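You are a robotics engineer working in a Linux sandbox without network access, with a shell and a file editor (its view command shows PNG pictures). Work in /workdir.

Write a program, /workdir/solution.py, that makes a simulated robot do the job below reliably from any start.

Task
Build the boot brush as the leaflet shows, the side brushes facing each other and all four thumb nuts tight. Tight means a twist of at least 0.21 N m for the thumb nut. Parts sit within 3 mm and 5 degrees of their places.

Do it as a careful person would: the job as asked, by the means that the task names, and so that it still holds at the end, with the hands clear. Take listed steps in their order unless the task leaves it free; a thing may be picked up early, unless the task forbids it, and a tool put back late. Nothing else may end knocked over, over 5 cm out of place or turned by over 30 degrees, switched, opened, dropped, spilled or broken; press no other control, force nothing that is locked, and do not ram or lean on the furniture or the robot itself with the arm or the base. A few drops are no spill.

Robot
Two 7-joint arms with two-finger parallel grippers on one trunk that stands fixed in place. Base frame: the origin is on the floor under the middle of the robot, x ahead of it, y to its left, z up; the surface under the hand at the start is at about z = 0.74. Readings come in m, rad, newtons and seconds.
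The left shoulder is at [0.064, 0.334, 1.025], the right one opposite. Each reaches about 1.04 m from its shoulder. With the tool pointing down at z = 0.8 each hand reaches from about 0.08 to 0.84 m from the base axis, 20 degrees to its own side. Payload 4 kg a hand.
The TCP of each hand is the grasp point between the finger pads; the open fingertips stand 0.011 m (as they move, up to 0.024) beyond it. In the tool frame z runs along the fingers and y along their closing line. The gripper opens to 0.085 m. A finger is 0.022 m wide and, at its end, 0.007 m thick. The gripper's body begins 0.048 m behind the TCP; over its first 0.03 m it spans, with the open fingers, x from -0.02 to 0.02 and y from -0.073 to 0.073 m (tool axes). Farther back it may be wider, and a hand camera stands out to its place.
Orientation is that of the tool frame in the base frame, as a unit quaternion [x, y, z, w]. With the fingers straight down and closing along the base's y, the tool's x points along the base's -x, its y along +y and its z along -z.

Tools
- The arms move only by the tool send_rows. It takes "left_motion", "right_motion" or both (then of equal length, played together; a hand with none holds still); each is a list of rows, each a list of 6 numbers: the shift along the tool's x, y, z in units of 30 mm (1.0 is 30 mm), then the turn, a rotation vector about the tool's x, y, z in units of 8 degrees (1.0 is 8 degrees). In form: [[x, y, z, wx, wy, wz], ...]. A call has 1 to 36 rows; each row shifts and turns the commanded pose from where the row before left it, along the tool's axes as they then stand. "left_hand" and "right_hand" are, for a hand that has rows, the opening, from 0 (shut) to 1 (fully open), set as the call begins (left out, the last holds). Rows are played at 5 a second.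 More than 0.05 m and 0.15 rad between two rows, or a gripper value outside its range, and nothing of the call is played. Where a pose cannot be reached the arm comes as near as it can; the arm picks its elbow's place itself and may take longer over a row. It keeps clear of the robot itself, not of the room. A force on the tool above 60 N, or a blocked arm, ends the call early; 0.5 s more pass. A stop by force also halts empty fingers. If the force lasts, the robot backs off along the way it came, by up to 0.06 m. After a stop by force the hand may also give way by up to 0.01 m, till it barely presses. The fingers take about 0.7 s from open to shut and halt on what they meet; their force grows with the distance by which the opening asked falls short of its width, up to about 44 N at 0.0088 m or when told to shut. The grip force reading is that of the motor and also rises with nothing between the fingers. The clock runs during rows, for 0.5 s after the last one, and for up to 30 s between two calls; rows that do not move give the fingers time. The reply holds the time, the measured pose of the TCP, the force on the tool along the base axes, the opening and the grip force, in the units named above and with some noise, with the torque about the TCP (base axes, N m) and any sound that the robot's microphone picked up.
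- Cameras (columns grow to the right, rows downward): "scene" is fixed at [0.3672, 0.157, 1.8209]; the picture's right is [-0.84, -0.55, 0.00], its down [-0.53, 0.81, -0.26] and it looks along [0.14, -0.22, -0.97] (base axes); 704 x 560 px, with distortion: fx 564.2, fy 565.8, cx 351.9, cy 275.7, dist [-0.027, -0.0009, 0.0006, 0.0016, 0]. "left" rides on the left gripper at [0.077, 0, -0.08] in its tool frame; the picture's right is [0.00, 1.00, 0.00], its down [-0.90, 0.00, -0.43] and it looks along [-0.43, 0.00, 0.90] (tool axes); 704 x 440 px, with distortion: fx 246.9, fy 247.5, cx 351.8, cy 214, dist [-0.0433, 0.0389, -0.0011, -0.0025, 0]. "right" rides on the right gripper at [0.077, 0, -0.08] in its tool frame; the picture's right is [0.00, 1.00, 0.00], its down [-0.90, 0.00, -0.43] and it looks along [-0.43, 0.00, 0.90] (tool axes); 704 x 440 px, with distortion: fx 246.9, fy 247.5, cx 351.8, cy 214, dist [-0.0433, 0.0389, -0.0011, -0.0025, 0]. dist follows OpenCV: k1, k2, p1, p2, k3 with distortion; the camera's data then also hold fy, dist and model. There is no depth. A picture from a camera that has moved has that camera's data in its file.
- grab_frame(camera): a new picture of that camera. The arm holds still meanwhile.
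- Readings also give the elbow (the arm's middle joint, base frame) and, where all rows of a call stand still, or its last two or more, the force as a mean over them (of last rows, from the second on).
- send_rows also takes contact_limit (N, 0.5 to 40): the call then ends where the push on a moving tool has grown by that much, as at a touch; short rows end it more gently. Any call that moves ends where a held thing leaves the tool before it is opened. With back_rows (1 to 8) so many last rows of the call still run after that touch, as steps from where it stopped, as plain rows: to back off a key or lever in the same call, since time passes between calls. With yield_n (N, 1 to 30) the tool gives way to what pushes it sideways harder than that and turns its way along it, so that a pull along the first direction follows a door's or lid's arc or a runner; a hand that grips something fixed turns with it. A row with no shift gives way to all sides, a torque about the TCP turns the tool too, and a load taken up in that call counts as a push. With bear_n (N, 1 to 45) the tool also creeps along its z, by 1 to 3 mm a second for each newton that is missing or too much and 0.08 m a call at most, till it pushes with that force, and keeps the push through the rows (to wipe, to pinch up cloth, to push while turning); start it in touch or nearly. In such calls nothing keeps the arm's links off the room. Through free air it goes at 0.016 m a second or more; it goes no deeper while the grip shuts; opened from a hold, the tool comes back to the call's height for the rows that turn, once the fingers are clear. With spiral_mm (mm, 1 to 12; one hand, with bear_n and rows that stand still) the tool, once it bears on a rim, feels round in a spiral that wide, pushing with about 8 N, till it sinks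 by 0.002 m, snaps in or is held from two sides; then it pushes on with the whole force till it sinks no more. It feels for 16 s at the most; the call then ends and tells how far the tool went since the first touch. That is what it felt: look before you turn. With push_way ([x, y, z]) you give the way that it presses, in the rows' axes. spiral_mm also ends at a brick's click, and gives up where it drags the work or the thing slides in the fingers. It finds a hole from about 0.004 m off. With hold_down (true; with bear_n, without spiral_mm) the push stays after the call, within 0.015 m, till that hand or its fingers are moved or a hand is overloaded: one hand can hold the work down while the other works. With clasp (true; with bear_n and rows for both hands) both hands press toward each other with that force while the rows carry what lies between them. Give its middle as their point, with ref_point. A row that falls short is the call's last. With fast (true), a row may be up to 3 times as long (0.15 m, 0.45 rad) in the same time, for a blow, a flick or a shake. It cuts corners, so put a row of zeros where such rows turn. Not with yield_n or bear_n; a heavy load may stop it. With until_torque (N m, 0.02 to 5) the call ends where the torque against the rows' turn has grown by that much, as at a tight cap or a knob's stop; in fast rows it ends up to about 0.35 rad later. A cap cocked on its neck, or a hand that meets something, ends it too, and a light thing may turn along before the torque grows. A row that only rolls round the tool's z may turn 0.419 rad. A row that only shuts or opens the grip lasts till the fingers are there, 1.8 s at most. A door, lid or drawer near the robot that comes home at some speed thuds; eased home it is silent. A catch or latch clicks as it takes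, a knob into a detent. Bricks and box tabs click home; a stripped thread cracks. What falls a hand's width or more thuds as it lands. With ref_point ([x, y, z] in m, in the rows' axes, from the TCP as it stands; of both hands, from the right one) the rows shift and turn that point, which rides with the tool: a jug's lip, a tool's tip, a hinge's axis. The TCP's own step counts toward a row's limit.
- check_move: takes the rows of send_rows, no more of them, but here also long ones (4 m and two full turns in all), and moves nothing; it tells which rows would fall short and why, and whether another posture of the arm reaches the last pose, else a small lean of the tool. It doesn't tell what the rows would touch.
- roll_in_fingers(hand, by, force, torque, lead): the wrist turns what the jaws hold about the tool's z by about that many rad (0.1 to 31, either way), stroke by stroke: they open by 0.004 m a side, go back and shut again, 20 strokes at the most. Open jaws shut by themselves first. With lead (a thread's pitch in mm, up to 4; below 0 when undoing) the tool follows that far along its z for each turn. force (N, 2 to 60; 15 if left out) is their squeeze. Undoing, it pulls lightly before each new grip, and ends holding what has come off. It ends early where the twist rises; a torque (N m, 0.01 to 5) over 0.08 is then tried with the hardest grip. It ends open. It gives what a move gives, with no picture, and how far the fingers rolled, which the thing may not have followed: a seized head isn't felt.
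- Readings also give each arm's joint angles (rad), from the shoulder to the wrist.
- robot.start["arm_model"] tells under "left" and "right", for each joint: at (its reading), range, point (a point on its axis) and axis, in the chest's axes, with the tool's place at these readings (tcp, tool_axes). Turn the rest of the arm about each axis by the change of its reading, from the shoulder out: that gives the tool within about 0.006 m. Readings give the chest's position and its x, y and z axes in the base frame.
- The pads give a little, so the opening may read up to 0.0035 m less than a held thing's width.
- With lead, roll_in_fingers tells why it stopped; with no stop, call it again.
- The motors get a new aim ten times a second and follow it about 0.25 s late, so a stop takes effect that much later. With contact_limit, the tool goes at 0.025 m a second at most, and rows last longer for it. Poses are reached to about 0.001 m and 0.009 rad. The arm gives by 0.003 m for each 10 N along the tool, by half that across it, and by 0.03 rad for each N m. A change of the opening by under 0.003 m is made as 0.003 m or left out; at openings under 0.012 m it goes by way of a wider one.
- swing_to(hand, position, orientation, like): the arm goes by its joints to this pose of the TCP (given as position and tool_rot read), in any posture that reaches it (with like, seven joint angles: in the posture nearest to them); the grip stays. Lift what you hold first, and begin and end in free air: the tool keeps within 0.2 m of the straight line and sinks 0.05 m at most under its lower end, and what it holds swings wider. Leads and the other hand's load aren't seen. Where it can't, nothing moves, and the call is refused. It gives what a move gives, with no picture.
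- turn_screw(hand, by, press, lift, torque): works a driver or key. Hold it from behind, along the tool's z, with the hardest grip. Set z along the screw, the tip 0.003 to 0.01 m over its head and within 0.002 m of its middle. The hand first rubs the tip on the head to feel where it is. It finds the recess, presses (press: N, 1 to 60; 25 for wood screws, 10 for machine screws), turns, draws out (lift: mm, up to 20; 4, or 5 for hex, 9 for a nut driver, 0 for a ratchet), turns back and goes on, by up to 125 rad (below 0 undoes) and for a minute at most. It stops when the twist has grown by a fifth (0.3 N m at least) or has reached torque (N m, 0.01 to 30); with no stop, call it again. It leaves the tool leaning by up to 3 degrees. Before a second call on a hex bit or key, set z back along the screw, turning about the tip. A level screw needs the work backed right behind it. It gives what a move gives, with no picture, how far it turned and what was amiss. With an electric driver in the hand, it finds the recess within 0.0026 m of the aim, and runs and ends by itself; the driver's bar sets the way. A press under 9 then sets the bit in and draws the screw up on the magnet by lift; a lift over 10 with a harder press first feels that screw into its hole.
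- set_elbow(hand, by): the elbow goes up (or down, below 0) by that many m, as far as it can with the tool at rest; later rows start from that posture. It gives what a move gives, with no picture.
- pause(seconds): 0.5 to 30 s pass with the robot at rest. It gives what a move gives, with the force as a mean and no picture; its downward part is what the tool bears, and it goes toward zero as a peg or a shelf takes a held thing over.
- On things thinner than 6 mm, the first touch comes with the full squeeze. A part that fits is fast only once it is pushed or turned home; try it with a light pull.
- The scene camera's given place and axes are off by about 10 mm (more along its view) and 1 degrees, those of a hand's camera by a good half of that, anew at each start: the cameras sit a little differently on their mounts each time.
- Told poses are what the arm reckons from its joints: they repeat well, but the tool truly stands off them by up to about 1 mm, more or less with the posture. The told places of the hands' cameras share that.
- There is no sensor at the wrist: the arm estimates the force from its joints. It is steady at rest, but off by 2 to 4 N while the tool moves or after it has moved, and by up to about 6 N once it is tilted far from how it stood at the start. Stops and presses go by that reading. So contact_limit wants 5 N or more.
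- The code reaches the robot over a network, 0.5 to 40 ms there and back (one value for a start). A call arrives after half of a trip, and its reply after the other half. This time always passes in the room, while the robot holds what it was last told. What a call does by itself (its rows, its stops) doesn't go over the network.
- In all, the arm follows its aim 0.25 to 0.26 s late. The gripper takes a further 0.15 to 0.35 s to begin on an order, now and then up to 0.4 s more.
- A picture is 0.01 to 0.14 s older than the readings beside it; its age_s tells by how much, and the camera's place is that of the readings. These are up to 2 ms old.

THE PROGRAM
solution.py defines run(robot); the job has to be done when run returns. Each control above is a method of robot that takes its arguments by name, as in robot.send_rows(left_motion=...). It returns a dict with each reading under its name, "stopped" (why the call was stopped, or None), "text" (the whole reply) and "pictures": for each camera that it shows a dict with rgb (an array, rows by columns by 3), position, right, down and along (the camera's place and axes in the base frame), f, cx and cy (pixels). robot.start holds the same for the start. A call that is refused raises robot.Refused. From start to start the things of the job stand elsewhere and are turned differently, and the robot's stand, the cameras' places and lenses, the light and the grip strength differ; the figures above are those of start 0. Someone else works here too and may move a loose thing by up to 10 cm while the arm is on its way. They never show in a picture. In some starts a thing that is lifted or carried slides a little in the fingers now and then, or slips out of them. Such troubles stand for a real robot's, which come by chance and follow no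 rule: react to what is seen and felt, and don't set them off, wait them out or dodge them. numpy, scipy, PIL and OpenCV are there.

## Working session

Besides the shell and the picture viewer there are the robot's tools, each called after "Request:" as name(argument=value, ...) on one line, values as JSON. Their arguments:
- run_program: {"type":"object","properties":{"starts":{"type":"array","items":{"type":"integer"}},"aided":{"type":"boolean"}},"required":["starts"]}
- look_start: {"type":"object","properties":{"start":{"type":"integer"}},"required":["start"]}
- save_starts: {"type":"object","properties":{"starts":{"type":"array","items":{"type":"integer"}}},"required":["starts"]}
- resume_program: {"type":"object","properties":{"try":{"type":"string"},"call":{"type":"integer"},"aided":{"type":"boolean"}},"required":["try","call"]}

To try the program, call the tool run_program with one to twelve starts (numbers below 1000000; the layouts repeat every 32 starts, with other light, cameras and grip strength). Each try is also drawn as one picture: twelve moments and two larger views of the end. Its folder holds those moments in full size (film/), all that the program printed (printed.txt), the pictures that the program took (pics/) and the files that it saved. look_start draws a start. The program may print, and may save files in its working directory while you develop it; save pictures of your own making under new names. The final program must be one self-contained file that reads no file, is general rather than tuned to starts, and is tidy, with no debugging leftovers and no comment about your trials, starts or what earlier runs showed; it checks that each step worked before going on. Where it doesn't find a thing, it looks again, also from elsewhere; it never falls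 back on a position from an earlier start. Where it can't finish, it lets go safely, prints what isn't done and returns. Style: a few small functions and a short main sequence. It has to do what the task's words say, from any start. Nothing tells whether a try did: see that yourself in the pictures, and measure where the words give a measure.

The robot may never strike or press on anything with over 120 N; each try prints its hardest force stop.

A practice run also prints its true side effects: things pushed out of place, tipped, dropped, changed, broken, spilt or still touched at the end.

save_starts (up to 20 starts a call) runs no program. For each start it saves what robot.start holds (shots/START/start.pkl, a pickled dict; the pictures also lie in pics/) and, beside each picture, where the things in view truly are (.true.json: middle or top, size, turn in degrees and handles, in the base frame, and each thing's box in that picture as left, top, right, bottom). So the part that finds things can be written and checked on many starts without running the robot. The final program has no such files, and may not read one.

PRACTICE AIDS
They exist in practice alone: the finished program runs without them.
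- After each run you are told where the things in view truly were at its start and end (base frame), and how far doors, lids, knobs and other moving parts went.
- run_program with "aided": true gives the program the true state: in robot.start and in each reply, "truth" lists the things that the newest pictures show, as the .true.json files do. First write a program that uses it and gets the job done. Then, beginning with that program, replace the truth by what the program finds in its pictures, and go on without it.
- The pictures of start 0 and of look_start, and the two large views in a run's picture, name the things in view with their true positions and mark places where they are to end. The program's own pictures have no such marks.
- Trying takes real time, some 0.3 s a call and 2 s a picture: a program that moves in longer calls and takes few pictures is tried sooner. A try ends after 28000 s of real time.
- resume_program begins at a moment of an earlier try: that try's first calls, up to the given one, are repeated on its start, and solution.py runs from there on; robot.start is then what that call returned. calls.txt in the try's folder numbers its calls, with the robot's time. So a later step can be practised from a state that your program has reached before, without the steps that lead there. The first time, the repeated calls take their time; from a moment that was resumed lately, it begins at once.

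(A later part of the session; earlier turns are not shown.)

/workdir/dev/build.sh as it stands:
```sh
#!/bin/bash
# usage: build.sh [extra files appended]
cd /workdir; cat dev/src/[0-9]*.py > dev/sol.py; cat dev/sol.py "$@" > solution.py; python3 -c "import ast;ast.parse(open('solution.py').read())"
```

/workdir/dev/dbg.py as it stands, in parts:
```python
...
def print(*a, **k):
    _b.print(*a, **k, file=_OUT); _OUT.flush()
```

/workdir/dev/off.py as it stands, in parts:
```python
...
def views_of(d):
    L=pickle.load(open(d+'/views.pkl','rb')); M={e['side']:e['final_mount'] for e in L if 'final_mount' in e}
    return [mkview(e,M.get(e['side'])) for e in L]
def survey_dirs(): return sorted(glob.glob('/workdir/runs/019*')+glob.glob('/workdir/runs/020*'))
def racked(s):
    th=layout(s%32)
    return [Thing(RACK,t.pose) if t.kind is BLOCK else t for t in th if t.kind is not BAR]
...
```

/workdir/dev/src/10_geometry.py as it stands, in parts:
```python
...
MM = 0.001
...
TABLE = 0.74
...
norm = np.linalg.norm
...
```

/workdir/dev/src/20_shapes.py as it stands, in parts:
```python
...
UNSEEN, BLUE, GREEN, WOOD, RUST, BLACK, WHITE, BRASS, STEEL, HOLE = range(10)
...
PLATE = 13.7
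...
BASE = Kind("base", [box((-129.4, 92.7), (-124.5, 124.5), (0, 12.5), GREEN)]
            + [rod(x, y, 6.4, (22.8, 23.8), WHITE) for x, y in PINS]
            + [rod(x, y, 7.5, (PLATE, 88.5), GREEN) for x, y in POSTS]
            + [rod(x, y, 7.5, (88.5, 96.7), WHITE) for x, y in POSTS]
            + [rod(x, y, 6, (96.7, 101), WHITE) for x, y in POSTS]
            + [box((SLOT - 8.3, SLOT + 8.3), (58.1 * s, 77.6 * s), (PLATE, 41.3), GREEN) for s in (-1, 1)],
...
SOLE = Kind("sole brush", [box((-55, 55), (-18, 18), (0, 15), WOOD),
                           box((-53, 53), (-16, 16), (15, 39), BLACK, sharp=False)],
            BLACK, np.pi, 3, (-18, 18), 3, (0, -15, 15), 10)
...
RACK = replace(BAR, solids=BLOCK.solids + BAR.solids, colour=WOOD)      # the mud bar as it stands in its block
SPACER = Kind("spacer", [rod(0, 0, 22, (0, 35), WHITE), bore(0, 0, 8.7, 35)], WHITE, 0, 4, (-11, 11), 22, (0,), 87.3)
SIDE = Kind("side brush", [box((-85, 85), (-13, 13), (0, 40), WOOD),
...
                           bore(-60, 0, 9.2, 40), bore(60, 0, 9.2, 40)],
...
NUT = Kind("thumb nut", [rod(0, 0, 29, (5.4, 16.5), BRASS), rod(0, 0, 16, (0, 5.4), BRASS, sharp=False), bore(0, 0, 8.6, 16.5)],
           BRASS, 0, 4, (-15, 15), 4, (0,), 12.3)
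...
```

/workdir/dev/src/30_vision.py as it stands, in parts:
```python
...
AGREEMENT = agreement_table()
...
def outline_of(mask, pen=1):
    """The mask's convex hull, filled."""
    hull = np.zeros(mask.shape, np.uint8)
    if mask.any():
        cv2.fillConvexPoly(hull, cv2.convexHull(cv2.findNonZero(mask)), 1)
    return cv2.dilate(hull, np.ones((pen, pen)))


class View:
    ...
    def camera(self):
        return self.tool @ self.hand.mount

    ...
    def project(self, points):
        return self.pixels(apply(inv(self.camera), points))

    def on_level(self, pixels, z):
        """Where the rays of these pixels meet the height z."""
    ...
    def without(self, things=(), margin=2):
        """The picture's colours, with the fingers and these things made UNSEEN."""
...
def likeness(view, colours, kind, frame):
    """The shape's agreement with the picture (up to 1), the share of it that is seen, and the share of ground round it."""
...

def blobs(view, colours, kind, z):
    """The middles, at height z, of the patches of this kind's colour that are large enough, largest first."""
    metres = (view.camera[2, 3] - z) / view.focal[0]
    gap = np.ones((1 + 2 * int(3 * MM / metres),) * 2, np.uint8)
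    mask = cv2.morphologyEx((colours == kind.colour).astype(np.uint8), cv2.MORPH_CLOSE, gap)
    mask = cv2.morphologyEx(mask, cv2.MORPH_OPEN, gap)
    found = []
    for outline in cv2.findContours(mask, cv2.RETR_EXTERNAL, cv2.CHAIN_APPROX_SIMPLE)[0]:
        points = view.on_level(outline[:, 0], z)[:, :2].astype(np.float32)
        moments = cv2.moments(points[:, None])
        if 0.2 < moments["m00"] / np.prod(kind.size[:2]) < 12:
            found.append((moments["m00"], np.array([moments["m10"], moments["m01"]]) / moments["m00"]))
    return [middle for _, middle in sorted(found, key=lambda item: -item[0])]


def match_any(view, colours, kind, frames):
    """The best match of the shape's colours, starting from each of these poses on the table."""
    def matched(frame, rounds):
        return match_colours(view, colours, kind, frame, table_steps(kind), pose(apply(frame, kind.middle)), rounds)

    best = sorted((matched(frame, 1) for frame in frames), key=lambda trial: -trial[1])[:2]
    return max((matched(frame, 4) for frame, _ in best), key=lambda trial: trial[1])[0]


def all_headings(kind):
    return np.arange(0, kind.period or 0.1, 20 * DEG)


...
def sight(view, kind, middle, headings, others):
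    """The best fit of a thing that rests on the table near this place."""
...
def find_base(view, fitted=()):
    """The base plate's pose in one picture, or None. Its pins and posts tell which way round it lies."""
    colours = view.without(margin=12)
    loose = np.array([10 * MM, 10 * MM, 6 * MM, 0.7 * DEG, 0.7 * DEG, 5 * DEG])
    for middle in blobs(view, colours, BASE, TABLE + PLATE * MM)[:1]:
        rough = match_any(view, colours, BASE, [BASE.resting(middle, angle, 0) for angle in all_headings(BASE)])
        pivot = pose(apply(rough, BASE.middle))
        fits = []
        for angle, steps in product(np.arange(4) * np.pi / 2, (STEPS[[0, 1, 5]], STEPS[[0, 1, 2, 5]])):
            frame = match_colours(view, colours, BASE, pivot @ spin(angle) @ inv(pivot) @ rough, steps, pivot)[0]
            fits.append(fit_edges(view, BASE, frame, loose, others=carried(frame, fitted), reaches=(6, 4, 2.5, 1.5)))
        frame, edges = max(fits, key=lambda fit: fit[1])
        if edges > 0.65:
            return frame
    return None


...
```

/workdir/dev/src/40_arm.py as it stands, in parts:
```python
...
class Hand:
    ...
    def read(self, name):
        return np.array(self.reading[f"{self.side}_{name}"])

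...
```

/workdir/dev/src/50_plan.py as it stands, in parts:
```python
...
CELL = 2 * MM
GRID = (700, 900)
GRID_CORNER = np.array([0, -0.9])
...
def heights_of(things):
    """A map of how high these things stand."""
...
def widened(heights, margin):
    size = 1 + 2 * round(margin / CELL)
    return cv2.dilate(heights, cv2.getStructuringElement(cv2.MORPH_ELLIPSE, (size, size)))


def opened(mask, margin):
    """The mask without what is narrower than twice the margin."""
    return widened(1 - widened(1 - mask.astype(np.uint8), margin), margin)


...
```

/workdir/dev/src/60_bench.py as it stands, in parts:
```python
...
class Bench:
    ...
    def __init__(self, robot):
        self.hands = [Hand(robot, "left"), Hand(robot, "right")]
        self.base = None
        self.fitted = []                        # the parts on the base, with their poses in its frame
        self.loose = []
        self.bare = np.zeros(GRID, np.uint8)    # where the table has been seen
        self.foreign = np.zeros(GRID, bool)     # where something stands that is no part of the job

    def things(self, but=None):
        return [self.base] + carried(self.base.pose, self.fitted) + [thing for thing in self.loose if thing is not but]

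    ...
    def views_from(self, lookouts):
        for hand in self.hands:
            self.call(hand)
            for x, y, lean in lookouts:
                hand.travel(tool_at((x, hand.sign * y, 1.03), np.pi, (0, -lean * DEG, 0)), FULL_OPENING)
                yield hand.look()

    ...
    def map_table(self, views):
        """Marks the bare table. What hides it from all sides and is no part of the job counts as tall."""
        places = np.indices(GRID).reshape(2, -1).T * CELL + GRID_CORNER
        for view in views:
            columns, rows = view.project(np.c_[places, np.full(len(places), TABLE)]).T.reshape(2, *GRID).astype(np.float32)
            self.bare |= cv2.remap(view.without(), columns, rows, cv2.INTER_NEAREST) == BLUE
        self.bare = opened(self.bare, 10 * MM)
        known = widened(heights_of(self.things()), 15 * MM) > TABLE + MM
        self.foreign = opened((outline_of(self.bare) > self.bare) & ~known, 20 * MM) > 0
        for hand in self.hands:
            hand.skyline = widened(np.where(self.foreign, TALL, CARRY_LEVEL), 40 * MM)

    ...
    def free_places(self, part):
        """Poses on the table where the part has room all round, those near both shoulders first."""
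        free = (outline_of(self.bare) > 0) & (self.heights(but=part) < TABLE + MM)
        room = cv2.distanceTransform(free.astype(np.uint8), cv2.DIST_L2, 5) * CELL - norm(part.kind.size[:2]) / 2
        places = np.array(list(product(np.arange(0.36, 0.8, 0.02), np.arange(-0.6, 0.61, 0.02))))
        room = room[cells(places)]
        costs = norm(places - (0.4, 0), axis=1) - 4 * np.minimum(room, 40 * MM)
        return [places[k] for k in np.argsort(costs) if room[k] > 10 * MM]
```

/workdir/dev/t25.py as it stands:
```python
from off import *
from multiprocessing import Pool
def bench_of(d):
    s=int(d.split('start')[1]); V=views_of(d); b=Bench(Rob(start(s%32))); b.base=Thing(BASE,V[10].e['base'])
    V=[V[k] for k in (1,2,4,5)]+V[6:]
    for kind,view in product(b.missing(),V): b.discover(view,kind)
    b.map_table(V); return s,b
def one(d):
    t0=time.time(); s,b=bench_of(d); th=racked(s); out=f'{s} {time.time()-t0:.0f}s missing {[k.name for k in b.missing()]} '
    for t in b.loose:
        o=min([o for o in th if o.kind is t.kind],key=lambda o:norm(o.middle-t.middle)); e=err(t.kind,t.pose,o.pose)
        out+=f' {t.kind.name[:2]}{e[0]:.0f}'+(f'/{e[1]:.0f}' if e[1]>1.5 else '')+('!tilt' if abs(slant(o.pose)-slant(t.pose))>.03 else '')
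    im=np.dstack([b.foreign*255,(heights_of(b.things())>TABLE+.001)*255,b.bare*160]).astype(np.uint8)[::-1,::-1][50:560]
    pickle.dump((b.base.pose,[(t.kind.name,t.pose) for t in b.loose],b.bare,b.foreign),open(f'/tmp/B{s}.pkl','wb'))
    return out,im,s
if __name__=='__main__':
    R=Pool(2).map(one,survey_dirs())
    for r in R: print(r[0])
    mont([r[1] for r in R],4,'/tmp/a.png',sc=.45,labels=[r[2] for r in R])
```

View /tmp/a.png

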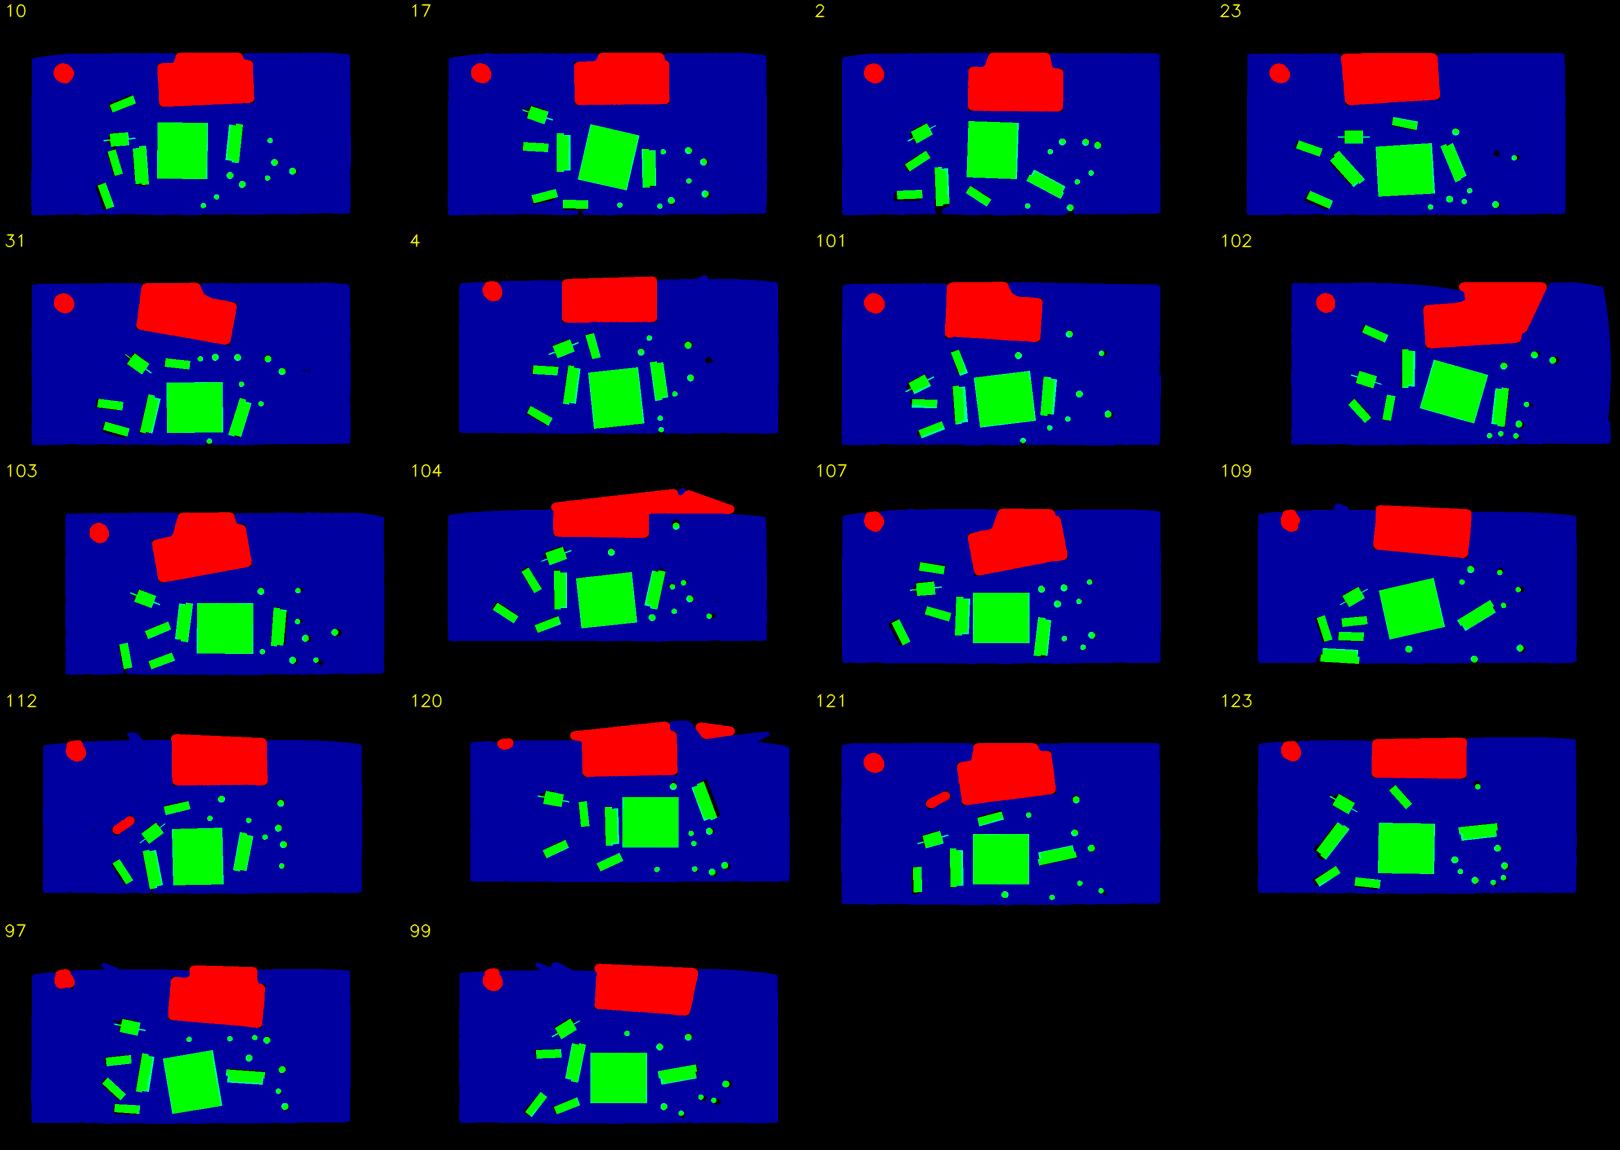

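```bash
cd /workdir/dev; python3 - <<'EOF'
s=open('src/30_vision.py').read()
a=s.index('def blobs('); b=s.index('def match_any(')
s=s[:a]+'''def blobs(view, colours, kind, z):
    """The middles, at height z, of the patches that may be of this kind: by its own colour first, then by like ones."""
    metres = (view.camera[2, 3] - z) / view.focal[0]
    gap = np.ones((1 + 2 * int(3 * MM / metres),) * 2, np.uint8)
    found = []
    for least in (1, 0.4):
        mask = cv2.morphologyEx((AGREEMENT[kind.colour, colours] >= least).astype(np.uint8), cv2.MORPH_CLOSE, gap)
        for outline in cv2.findContours(cv2.morphologyEx(mask, cv2.MORPH_OPEN, gap), cv2.RETR_EXTERNAL, cv2.CHAIN_APPROX_SIMPLE)[0]:
            moments = cv2.moments(view.on_level(outline[:, 0], z)[:, None, :2].astype(np.float32))
            if 0.2 < moments["m00"] / np.prod(kind.size[:2]) < 12:
                middle = np.array([moments["m10"], moments["m01"]]) / moments["m00"]
                if all(norm(middle - other) > 8 * MM for other in found):
                    found.append(middle)
    return found


'''+s[b:]
s=s.replace("TABLE + PLATE * MM)[:1]:","TABLE + PLATE * MM):")
open('src/30_vision.py','w').write(s)
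s=open('src/60_bench.py').read()
s=s.replace('''        self.bare = np.zeros(GRID, np.uint8)    # where the table has been seen
''','''        self.table = np.zeros(GRID, bool)
''')
a=s.index("        places = np.indices(GRID)"); b=s.index("        for hand in self.hands:\n            hand.skyline")
s=s[:a]+'''        places = np.c_[np.indices(GRID).reshape(2, -1).T * CELL + GRID_CORNER, np.full(np.prod(GRID), TABLE)]
        bare = opened(np.any([cv2.remap(view.without(), view.project(places).reshape(*GRID, 2).astype(np.float32), None,
                                        cv2.INTER_NEAREST) == BLUE for view in views], axis=0), 10 * MM)
        known = widened(heights_of(self.things()), 15 * MM) > TABLE + MM
        self.table = ~opened(~bare, 40 * MM)
        self.foreign = opened((outline_of(bare) > 0) & ~bare & ~known, 25 * MM)
'''+s[b:]
s=s.replace("free = (outline_of(self.bare) > 0) & (","free = self.table & (")
open('src/60_bench.py','w').write(s)
s=open('src/50_plan.py').read()
s=s.replace("return widened(1 - widened(1 - mask.astype(np.uint8), margin), margin)","return widened(1 - widened((~mask).astype(np.uint8), margin), margin) > 0")
open('src/50_plan.py','w').write(s)
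s=open('src/30_vision.py').read()
s=s.replace("cv2.findNonZero(mask)","cv2.findNonZero(mask.astype(np.uint8))")
open('src/30_vision.py','w').write(s)
EOF
./build.sh; sed -i 's/b\.bare/b.table/g' t25.py; OMP_NUM_THREADS=1 OPENBLAS_NUM_THREADS=1 python3 t25.py
cat > t26.py <<'EOF'
from off import *
from multiprocessing import Pool
def one(d):
    s=int(d.split('start')[1]); V=views_of(d); th=racked(s); out=[]
    for vi,v in enumerate(V):
        for t in th:
            if t.kind is BASE or norm(t.middle[:2]-v.camera[:2,3])>.4: continue
            others=[o for o in th if o is not t]
            if likeness(v,v.without(others),t.kind,t.pose)[1]<.3: continue
            for k in {SPACER:[NUT],NUT:[SPACER],SOLE:[RACK,NUT],RACK:[SOLE,NUT,SPACER],SIDE:[SOLE,RACK]}[t.kind]:
                if t.kind is SIDE and vi%4: continue
                g=sight(v,k,t.middle,all_headings(k),others)
                if g.edges>.5 and g.seen>.5 and g.ground>.55 and g.colour>.2: out.append(f'{s} v{vi} {t.kind.name} as {k.name}: {g.edges:.2f} {g.colour:.2f} {g.seen:.2f} {g.ground:.2f} {g.sure} d{norm(t.middle-v.camera[:3,3]):.2f}')
    return out
if __name__=='__main__':
    R=sum(Pool(2).map(one,survey_dirs()),[]); print(len(R),sum('True' in r for r in R)); print('\n'.join(sorted(R,key=lambda r:-float(r.split(': ')[1].split()[0]))[:25]))
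EOF
time OMP_NUM_THREADS=1 OPENBLAS_NUM_THREADS=1 python3 t26.py
```

```text
10 4s missing []  si1 si2 so5 so2 so1 mu1 th1 th1 th0 th0 sp1 sp2 sp1 sp1
17 3s missing []  si1 si2!tilt so1 so1 so0 mu1 th0 th1 th1 th0 sp0 sp0 sp1 sp1
2 3s missing []  si0 si1 so1 so3 so2 mu1 th1 th1 th1 th0 sp1 sp0 sp1 sp1
23 4s missing []  si1 si2 so2 so0 so5 mu1 th423 th1 th1 th0 sp1 sp1 sp0 sp1
31 3s missing []  si1 si1 so1 so1 so3 mu1 th1 th1 th1 th1 sp2 sp2 sp0 sp0
4 5s missing []  si0 si0 so2 so2 so2 mu1 th0 th0 th1 th0 sp1 sp0 sp0 sp1
101 3s missing []  si1 si3 so1 so1 so1/4 mu2 th1 th2 th1 th1 sp4 sp2 sp1 sp1
102 4s missing []  si1 si2 so5 so1 so3 mu2 th1 th1 th2 th1 sp1 sp1 sp1 sp1
103 3s missing []  si1 si1 so1 so0 so1 mu0 th0 th1 th0 th1 sp0 sp0 sp1 sp1
104 3s missing []  si1 si1 so1 so4 so4 mu1 th1 th0 th0 th1 sp0 sp1 sp1 sp1
107 3s missing []  si1 si0 so1 so2 so4/2 mu1 th1 th0 th1 th1 sp1 sp1 sp1 sp1
109 3s missing []  si1 si1 so1 so2 so1 mu1 th1 th1 th1 th1 sp1 sp0 sp0 sp1
112 4s missing []  si1 si1!tilt so1 so2/2 so0 mu0 th2 th1 th1 th1 sp1 sp1 sp0 sp1
120 5s missing []  si1 si1 so2 so1/2 so2 mu2 th1 th2 th1 th1 sp0 sp1 sp0 sp1
121 4s missing ['sole brush']  si1 si2!tilt so1 so4/2 mu1 th1 th1 th1 th1 sp3 sp0 sp1 sp1
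123 4s missing []  si0 si1 so0 so2/3 so1 mu1 th1 th1 th2 th2 sp0 sp1 sp1 sp1
97 3s missing []  si0 si2!tilt so1 so1 so1 mu1 th1 th2 th1 th2 sp1 sp2 sp1 sp1
99 3s missing []  si1 si1 so4 so2/3 so3 mu1 th1 th1 th1 th1 sp1 sp1 sp1 sp0
35 1
112 v8 side brush as sole brush: 0.74 0.23 1.02 0.58 False d0.34
23 v10 mud bar as sole brush: 0.67 0.29 0.74 0.76 False d0.31
23 v2 mud bar as sole brush: 0.64 0.20 1.06 0.71 False d0.37
10 v15 spacer as thumb nut: 0.63 0.21 1.06 0.58 False d0.36
112 v2 mud bar as sole brush: 0.63 0.23 1.05 0.76 False d0.38
101 v4 spacer as thumb nut: 0.62 0.32 0.71 0.91 True d0.49
109 v10 mud bar as sole brush: 0.60 0.48 0.56 0.56 False d0.27
97 v0 side brush as sole brush: 0.60 0.48 0.62 0.56 False d0.46
10 v10 spacer as thumb nut: 0.58 0.20 1.01 0.66 False d0.43
101 v2 mud bar as sole brush: 0.58 0.41 0.59 0.67 False d0.41
107 v8 side brush as sole brush: 0.58 0.28 0.92 0.59 False d0.29
112 v11 spacer as thumb nut: 0.58 0.24 0.56 0.87 False d0.35
120 v3 thumb nut as spacer: 0.58 0.83 1.13 0.73 False d0.39
10 v13 spacer as thumb nut: 0.57 0.23 0.79 0.85 False d0.40
10 v4 side brush as sole brush: 0.56 0.50 0.83 0.64 False d0.39
101 v8 side brush as sole brush: 0.56 0.25 1.02 0.57 False d0.32
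121 v8 spacer as thumb nut: 0.56 0.39 0.73 0.82 False d0.41
121 v12 side brush as sole brush: 0.56 0.36 1.02 0.64 False d0.41
99 v2 mud bar as sole brush: 0.56 0.20 1.05 0.71 False d0.40
23 v3 spacer as thumb nut: 0.55 0.22 0.52 0.84 False d0.39
31 v2 mud bar as sole brush: 0.55 0.25 1.05 0.67 False d0.38
103 v3 thumb nut as spacer: 0.55 0.80 1.12 0.68 False d0.39
10 v11 mud bar as sole brush: 0.53 0.35 0.72 0.70 False d0.39
2 v12 spacer as thumb nut: 0.53 0.27 0.92 0.60 False d0.40
23 v13 spacer as thumb nut: 0.53 0.31 0.66 0.97 False d0.42
real	0m35.299s
user	1m8.430s
sys	0m0.807s
```

```bash
cd /workdir; ls; ls dev dev/src; wc -l dev/src/*; cat dev/build.sh; cat dev/dbg.py; cat dev/e5.py
```

```text
dev
pics
runs
shots
solution.py
start0
dev:
build.sh
corr0R.npy
dbg.py
e1.py
e2.py
e3.py
e4.py
e5.py
ex.py
explib.py
geo.py
mont.py
off.py
sol.py
src
t1.py
t10.py
t11.py
t12.py
t13.py
t14.py
t15.py
t16.py
t17.py
t18.py
t19.py
t1b.py
t2.py
t20.py
t21.py
t22.py
t23.py
t24.py
t25.py
t26.py
t3.py
t4.py
t5.py
t6.py
t7.py
t8.py
t9.py
truth.py

dev/src:
10_geometry.py
20_shapes.py
30_vision.py
40_arm.py
50_plan.py
60_bench.py
70_job.py
   83 dev/src/10_geometry.py
  164 dev/src/20_shapes.py
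  317 dev/src/30_vision.py
  158 dev/src/40_arm.py
  110 dev/src/50_plan.py
  140 dev/src/60_bench.py
  234 dev/src/70_job.py
 1206 total
#!/bin/bash
# usage: build.sh [extra files appended]
cd /workdir; cat dev/src/[0-9]*.py > dev/sol.py; cat dev/sol.py "$@" > solution.py; python3 -c "import ast;ast.parse(open('solution.py').read())"
# ---- development harness (not part of the final program)
import pickle, time as _time, traceback as _tb
np.set_printoptions(precision=4, suppress=True, linewidth=200)
_LOG = []
_NOTE = {}
_view_init = View.__init__
def _logged(self, hand, picture, *a, **k):
    _view_init(self, hand, picture, *a, **k)
    import sys
    fr = sys._getframe(1); names = []
    while fr and len(names) < 4:
        names.append(fr.f_code.co_name); fr = fr.f_back
    self.index = len(_LOG)
    _LOG.append(dict(side=hand.side, reading={k: v for k, v in hand.reading.items() if k not in ('pictures', 'arm_model', 'text', 'truth')},
                     picture={k: v for k, v in picture.items() if k != 'rgb'}, png=cv2.imencode('.webp', picture['rgb'], [cv2.IMWRITE_WEBP_QUALITY, 101])[1].tobytes(),
                     mount=hand.mount.copy(), where='<'.join(names), note=dict(_NOTE), truth=_NOTE.get('truth')))
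View.__init__ = _logged
def dump():
    pickle.dump(_LOG, open('views.pkl', 'wb'))
def mm(x): return np.round(np.asarray(x) * 1000, 2)
def show(T): return f"{mm(T[:3,3])} h{np.degrees(heading(T)):.2f} s{np.degrees(slant(T)):.2f}"
def delta(A, B):
    D = inv(A) @ B
    return f"{mm(D[:3,3])} {np.round(np.degrees(turn_of(D)),2)}"
import builtins as _b
_OUT = open('log.txt', 'w')
def print(*a, **k):
    _b.print(*a, **k, file=_OUT); _OUT.flush()
def _look(self):
    r=self.robot.grab_frame(camera=self.side); _NOTE['truth']=r.get('truth')
    return View(self,r['pictures'][self.side])
Hand.look=_look
def run(robot):
    try:
        t0=_time.time()
        H=[Hand(robot,'left'),Hand(robot,'right')]
        for h in H: park(h)
        views=[]
        for h in H:
            views.append(h.look())
            for x,lean in ((0.5,0),(0.7,25*DEG)):
                h.travel(tool_at((x,h.sign*0.3,1.03),np.pi,(0,-lean,0))); info(h,'survey'); views.append(h.look())
            park(h)
        bases=[find_base(v) for v in views]
        print([b is not None and show(b) for b in bases])
        base=[b for b in bases if b is not None][0]
        for h in H:
            calibrate(h,base); park(h); _LOG[-1]['final_mount']=h.mount
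        print('time',h.reading['time'],_time.time()-t0)
    except Exception: print(_tb.format_exc()); _b.print("EXC")
    finally: dump()
```

```bash
cd /workdir; cat dev/src/0*.py dev/src/10*.py dev/src/20*.py
```

```text
"""Builds the boot brush as its leaflet shows: sole brushes, mud bar, spacers, side brushes, thumb nuts.

Things are found by fitting their shapes to the hand cameras' pictures, after each camera has been
calibrated on the base plate. Poses are 4 x 4 matrices in metres; shapes are written in millimetres.
"""
from dataclasses import dataclass, replace
from functools import lru_cache
from itertools import product

import cv2
import numpy as np
from scipy.spatial.transform import Rotation

MM = 0.001
DEG = np.pi / 180
TABLE = 0.74
inv = np.linalg.inv
norm = np.linalg.norm


class Setback(Exception):
    """A step did not work; it may be tried again after a new look."""


# ---------------------------------------------------------------- geometry

def pose(position=(0, 0, 0), turn=(0, 0, 0)):
    """The pose with this position and this rotation vector."""
    matrix = np.eye(4)
    matrix[:3, :3] = cv2.Rodrigues(np.array(turn, float))[0]
    matrix[:3, 3] = position
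    return matrix


def spin(angle):
    return pose(turn=(0, 0, angle))


def raised(frame, height):
    return pose((0, 0, height)) @ frame


def turn_of(frame):
    return Rotation.from_matrix(frame[:3, :3]).as_rotvec()


def heading(frame):
    return np.arctan2(frame[1, 0], frame[0, 0])


def slant(frame):
    """How far the frame's z axis stands off the upward direction."""
    return np.arccos(np.clip(frame[2, 2], -1, 1))


def levelled(frame, z):
    return pose((*frame[:2, 3], z)) @ spin(heading(frame))


def is_near(frame, other, distance, angle):
    return norm(frame[:3, 3] - other[:3, 3]) < distance and norm(turn_of(inv(frame) @ other)) < angle


def wrap(angle):
    return (angle + np.pi) % (2 * np.pi) - np.pi


def apply(frame, points):
    return np.asarray(points) @ frame[:3, :3].T + frame[:3, 3]


def unit(vectors):
    return vectors / np.maximum(norm(vectors, axis=-1, keepdims=True), 1e-12)


def nudged(frame, step, pivot):
    """The frame after a shift and a turn (six numbers) along the axes of the pivot."""
    return pivot @ pose(step[:3], step[3:]) @ inv(pivot) @ frame


DOWN = pose(turn=(0, np.pi, 0))


# ---------------------------------------------------------------- shapes

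UNSEEN, BLUE, GREEN, WOOD, RUST, BLACK, WHITE, BRASS, STEEL, HOLE = range(10)


class Solid:
    """A convex upright prism of one colour. A HOLE is only the mouth of a bore."""

    def __init__(self, outline, low, high, colour, sharp=True):
        outline = np.asarray(outline, float)
        self.colour = colour
        bottom, top = (np.c_[outline, np.full(len(outline), z)] * MM for z in (low, high))
        self.corners = np.r_[bottom, top]
        up = np.array([0, 0, 1.0])
        sides = unit(np.cross(np.roll(top, -1, 0) - top, up))
        self.normals = np.r_[sides, [up, -up]]
        self.offsets = np.r_[(sides * top).sum(1), high * MM, -low * MM]
        self.edges = []
        for k in range(len(outline) if sharp else 0):
            following = (k + 1) % len(outline)
            self.add_edge(top[k], top[following], sides[k], up, crease=True)
            if high > low:
                self.add_edge(bottom[k], bottom[following], sides[k], -up, crease=False)
                self.add_edge(bottom[k], top[k], sides[k], sides[k - 1], crease=False)

    def add_edge(self, start, end, face, other_face, crease):
        """Samples an edge: point, direction, both faces' normals, colour, whether it shows as a crease."""
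        length = norm(end - start)
        count = int(np.clip(length / (2.5 * MM), 1, 4 + length / (5 * MM)))
        for share in (np.arange(count) + 0.5) / count:
            self.edges.append(np.r_[start + share * (end - start), (end - start) / length,
                                    face, other_face, self.colour, crease])

    def hides(self, points, eye):
        """Which of the points this solid hides from the eye."""
        depth = self.offsets - 0.2 * MM - points @ self.normals.T
        rate = (eye - points) @ self.normals.T
        crossing = depth / np.where(abs(rate) < 1e-12, 1e-12, rate)
        enter = np.where(rate < 0, crossing, 0).max(1)
        leave = np.where(rate >= 0, crossing, 1).min(1)
        return np.maximum(enter, 0) < np.minimum(leave, 1)


def box(xs, ys, zs, colour=BLACK, sharp=True):
    (x0, x1), (y0, y1) = sorted(xs), sorted(ys)
    return Solid([(x0, y0), (x1, y0), (x1, y1), (x0, y1)], *zs, colour, sharp)


def rod(x, y, diameter, zs, colour, sharp=True):
    angles = np.linspace(0, 2 * np.pi, 12 if diameter < 12 else 32, endpoint=False)
    radius = diameter / 2 / np.cos(angles[1] / 2)
    return Solid(np.c_[x + radius * np.cos(angles), y + radius * np.sin(angles)], *zs, colour, sharp)


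def bore(x, y, diameter, z):
    return rod(x, y, diameter, (z, z), HOLE)


@dataclass(eq=False)
class Kind:
    """A kind of thing. Its frame lies under its middle, x along its length; the fingers close along y."""
    name: str
    solids: list
    colour: int                 # the colour that gives it away
    period: float               # it looks the same after this turn about z; 0 if it is round
    count: int = 1
    sides: tuple = (0, 0)       # y of the faces that the fingers take
    tip_height: float = 0       # of the fingertips over its underside
    grip_offsets: tuple = (0,)  # where along x it may be taken
    entry: float = 0            # how far it slides down its pins, posts or slots
    rolls: tuple = (0,)         # the turns about x, in degrees, at which it rests on the table

    def __post_init__(self):
        self.edges = np.array([edge for solid in self.solids for edge in solid.edges])
        self.corners = np.concatenate([solid.corners for solid in self.solids])
        self.middle = (self.corners.min(0) + self.corners.max(0)) / 2
        self.size = np.ptp(self.corners, axis=0)
        self.width = (self.sides[1] - self.sides[0]) * MM

    def resting(self, middle, angle, roll):
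        """The pose in which it rests on the table, with its middle at this place and with this heading."""
        frame = spin(angle) @ pose(turn=(roll * DEG, 0, 0))
        frame[:3, 3] = *(middle[:2] - apply(frame, self.middle)[:2]), TABLE - apply(frame, self.corners)[:, 2].min()
        return frame


PLATE = 13.7
PINS = list(product((-62, 0, 62), (-36, 36)))
POSTS = list(product((-66.9, 53.1), (-100, 100)))
SLOT = -114

BASE = Kind("base", [box((-129.4, 92.7), (-124.5, 124.5), (0, 12.5), GREEN)]
            + [rod(x, y, 6.4, (22.8, 23.8), WHITE) for x, y in PINS]
            + [rod(x, y, 7.5, (PLATE, 88.5), GREEN) for x, y in POSTS]
            + [rod(x, y, 7.5, (88.5, 96.7), WHITE) for x, y in POSTS]
            + [rod(x, y, 6, (96.7, 101), WHITE) for x, y in POSTS]
            + [box((SLOT - 8.3, SLOT + 8.3), (58.1 * s, 77.6 * s), (PLATE, 41.3), GREEN) for s in (-1, 1)],
            GREEN, 2 * np.pi)
SOLE = Kind("sole brush", [box((-55, 55), (-18, 18), (0, 15), WOOD),
                           box((-53, 53), (-16, 16), (15, 39), BLACK, sharp=False)],
            BLACK, np.pi, 3, (-18, 18), 3, (0, -15, 15), 10)
BAR = Kind("mud bar", [box((-70, 70), (-2, 2), (8, 54), STEEL)], STEEL, np.pi, 1, (-2, 2), 34, (0, -20, 20, -40, 40), 28)
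BLOCK = Kind("bar block", [box((-40, 40), (-28, 28), (0, 8), WOOD), box((-40, 40), (-12, 12), (8, 26), WOOD)], WOOD, np.pi)
RACK = replace(BAR, solids=BLOCK.solids + BAR.solids, colour=WOOD)      # the mud bar as it stands in its block
SPACER = Kind("spacer", [rod(0, 0, 22, (0, 35), WHITE), bore(0, 0, 8.7, 35)], WHITE, 0, 4, (-11, 11), 22, (0,), 87.3)
SIDE = Kind("side brush", [box((-85, 85), (-13, 13), (0, 40), WOOD),
                           box((-78, 78), (13, 42), (3, 37), RUST, sharp=False),
                           bore(-60, 0, 9.2, 40), bore(60, 0, 9.2, 40)],
            RUST, 2 * np.pi, 2, (-13, 42), 18, (0, -20, 20), 52.3, (0, -6))
NUT = Kind("thumb nut", [rod(0, 0, 29, (5.4, 16.5), BRASS), rod(0, 0, 16, (0, 5.4), BRASS, sharp=False), bore(0, 0, 8.6, 16.5)],
           BRASS, 0, 4, (-15, 15), 4, (0,), 12.3)


SEATS = ([(SOLE, pose((x * MM, 0, PLATE * MM)) @ spin(np.pi / 2)) for x in (0, -62, 62)]
         + [(BAR, pose((SLOT * MM, 0, (PLATE - 8) * MM)) @ spin(np.pi / 2))]
         + [(SPACER, pose(np.multiply((x, y, PLATE), MM))) for x, y in POSTS]
         + [(SIDE, pose(np.multiply((-6.9, y, PLATE + 35), MM)) @ spin(turn)) for y, turn in ((-100, 0), (100, np.pi))]
         + [(NUT, pose(np.multiply((x, y, PLATE + 75), MM))) for x, y in POSTS])


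def fingertip(width):
    """How far the fingertips stand beyond the TCP at this opening."""
    return np.sqrt((57.1 * MM) ** 2 - (width / 2 - 4.9 * MM) ** 2) - 31.8 * MM


def fingers(width):
    """The fingers and their links at this opening, as boxes in the tool frame."""
    half, tip = width / 2 / MM, fingertip(width) / MM
    solids = [box((-20, 20), (-half - 33, half + 33), (-78, -48), sharp=False)]
    for s in (-1, 1):
        solids += [box((-11, 11), (s * half, s * (half + 7.5)), (tip - 7, tip), sharp=False),
                   box((-11, 11), (s * half, s * (half + 13.5)), (tip - 38, tip - 7), sharp=False),
                   box((-18, 18), (s * half * 0.7, s * (half + 31)), (-48, tip - 39), sharp=False)]
    return solids


HAND_BODY = [box((-20, 20), (-72, 72), (-95, -62), sharp=False), rod(0, 0, 84, (-310, -98), BLACK, sharp=False),
             box((40, 100), (-18, 18), (-120, -80), sharp=False), box((-58, -30), (-18, 18), (-120, -82), sharp=False),
             box((35, 86), (-47, 47), (-172, -134), sharp=False)]


@lru_cache
def hand_points(width):
    """Points all over the hand at this opening, in the tool frame."""
    points = []
    for solid in fingers(width) + HAND_BODY:
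        low, high = solid.corners.min(0), solid.corners.max(0)
        axes = [np.linspace(a, b, int((b - a) / (9 * MM)) + 2) for a, b in zip(low, high)]
        lattice = np.stack(np.meshgrid(*axes), -1).reshape(-1, 3)
        depth = (solid.offsets - lattice @ solid.normals.T).min(1)
        points.append(lattice[abs(depth) < 3 * MM])
    return np.concatenate(points)


@dataclass(eq=False)
class Thing:
    kind: Kind
    pose: np.ndarray

    @property
    def middle(self):
        return apply(self.pose, self.kind.middle)

cat: 'dev/src/0*.py': No such file or directory
```

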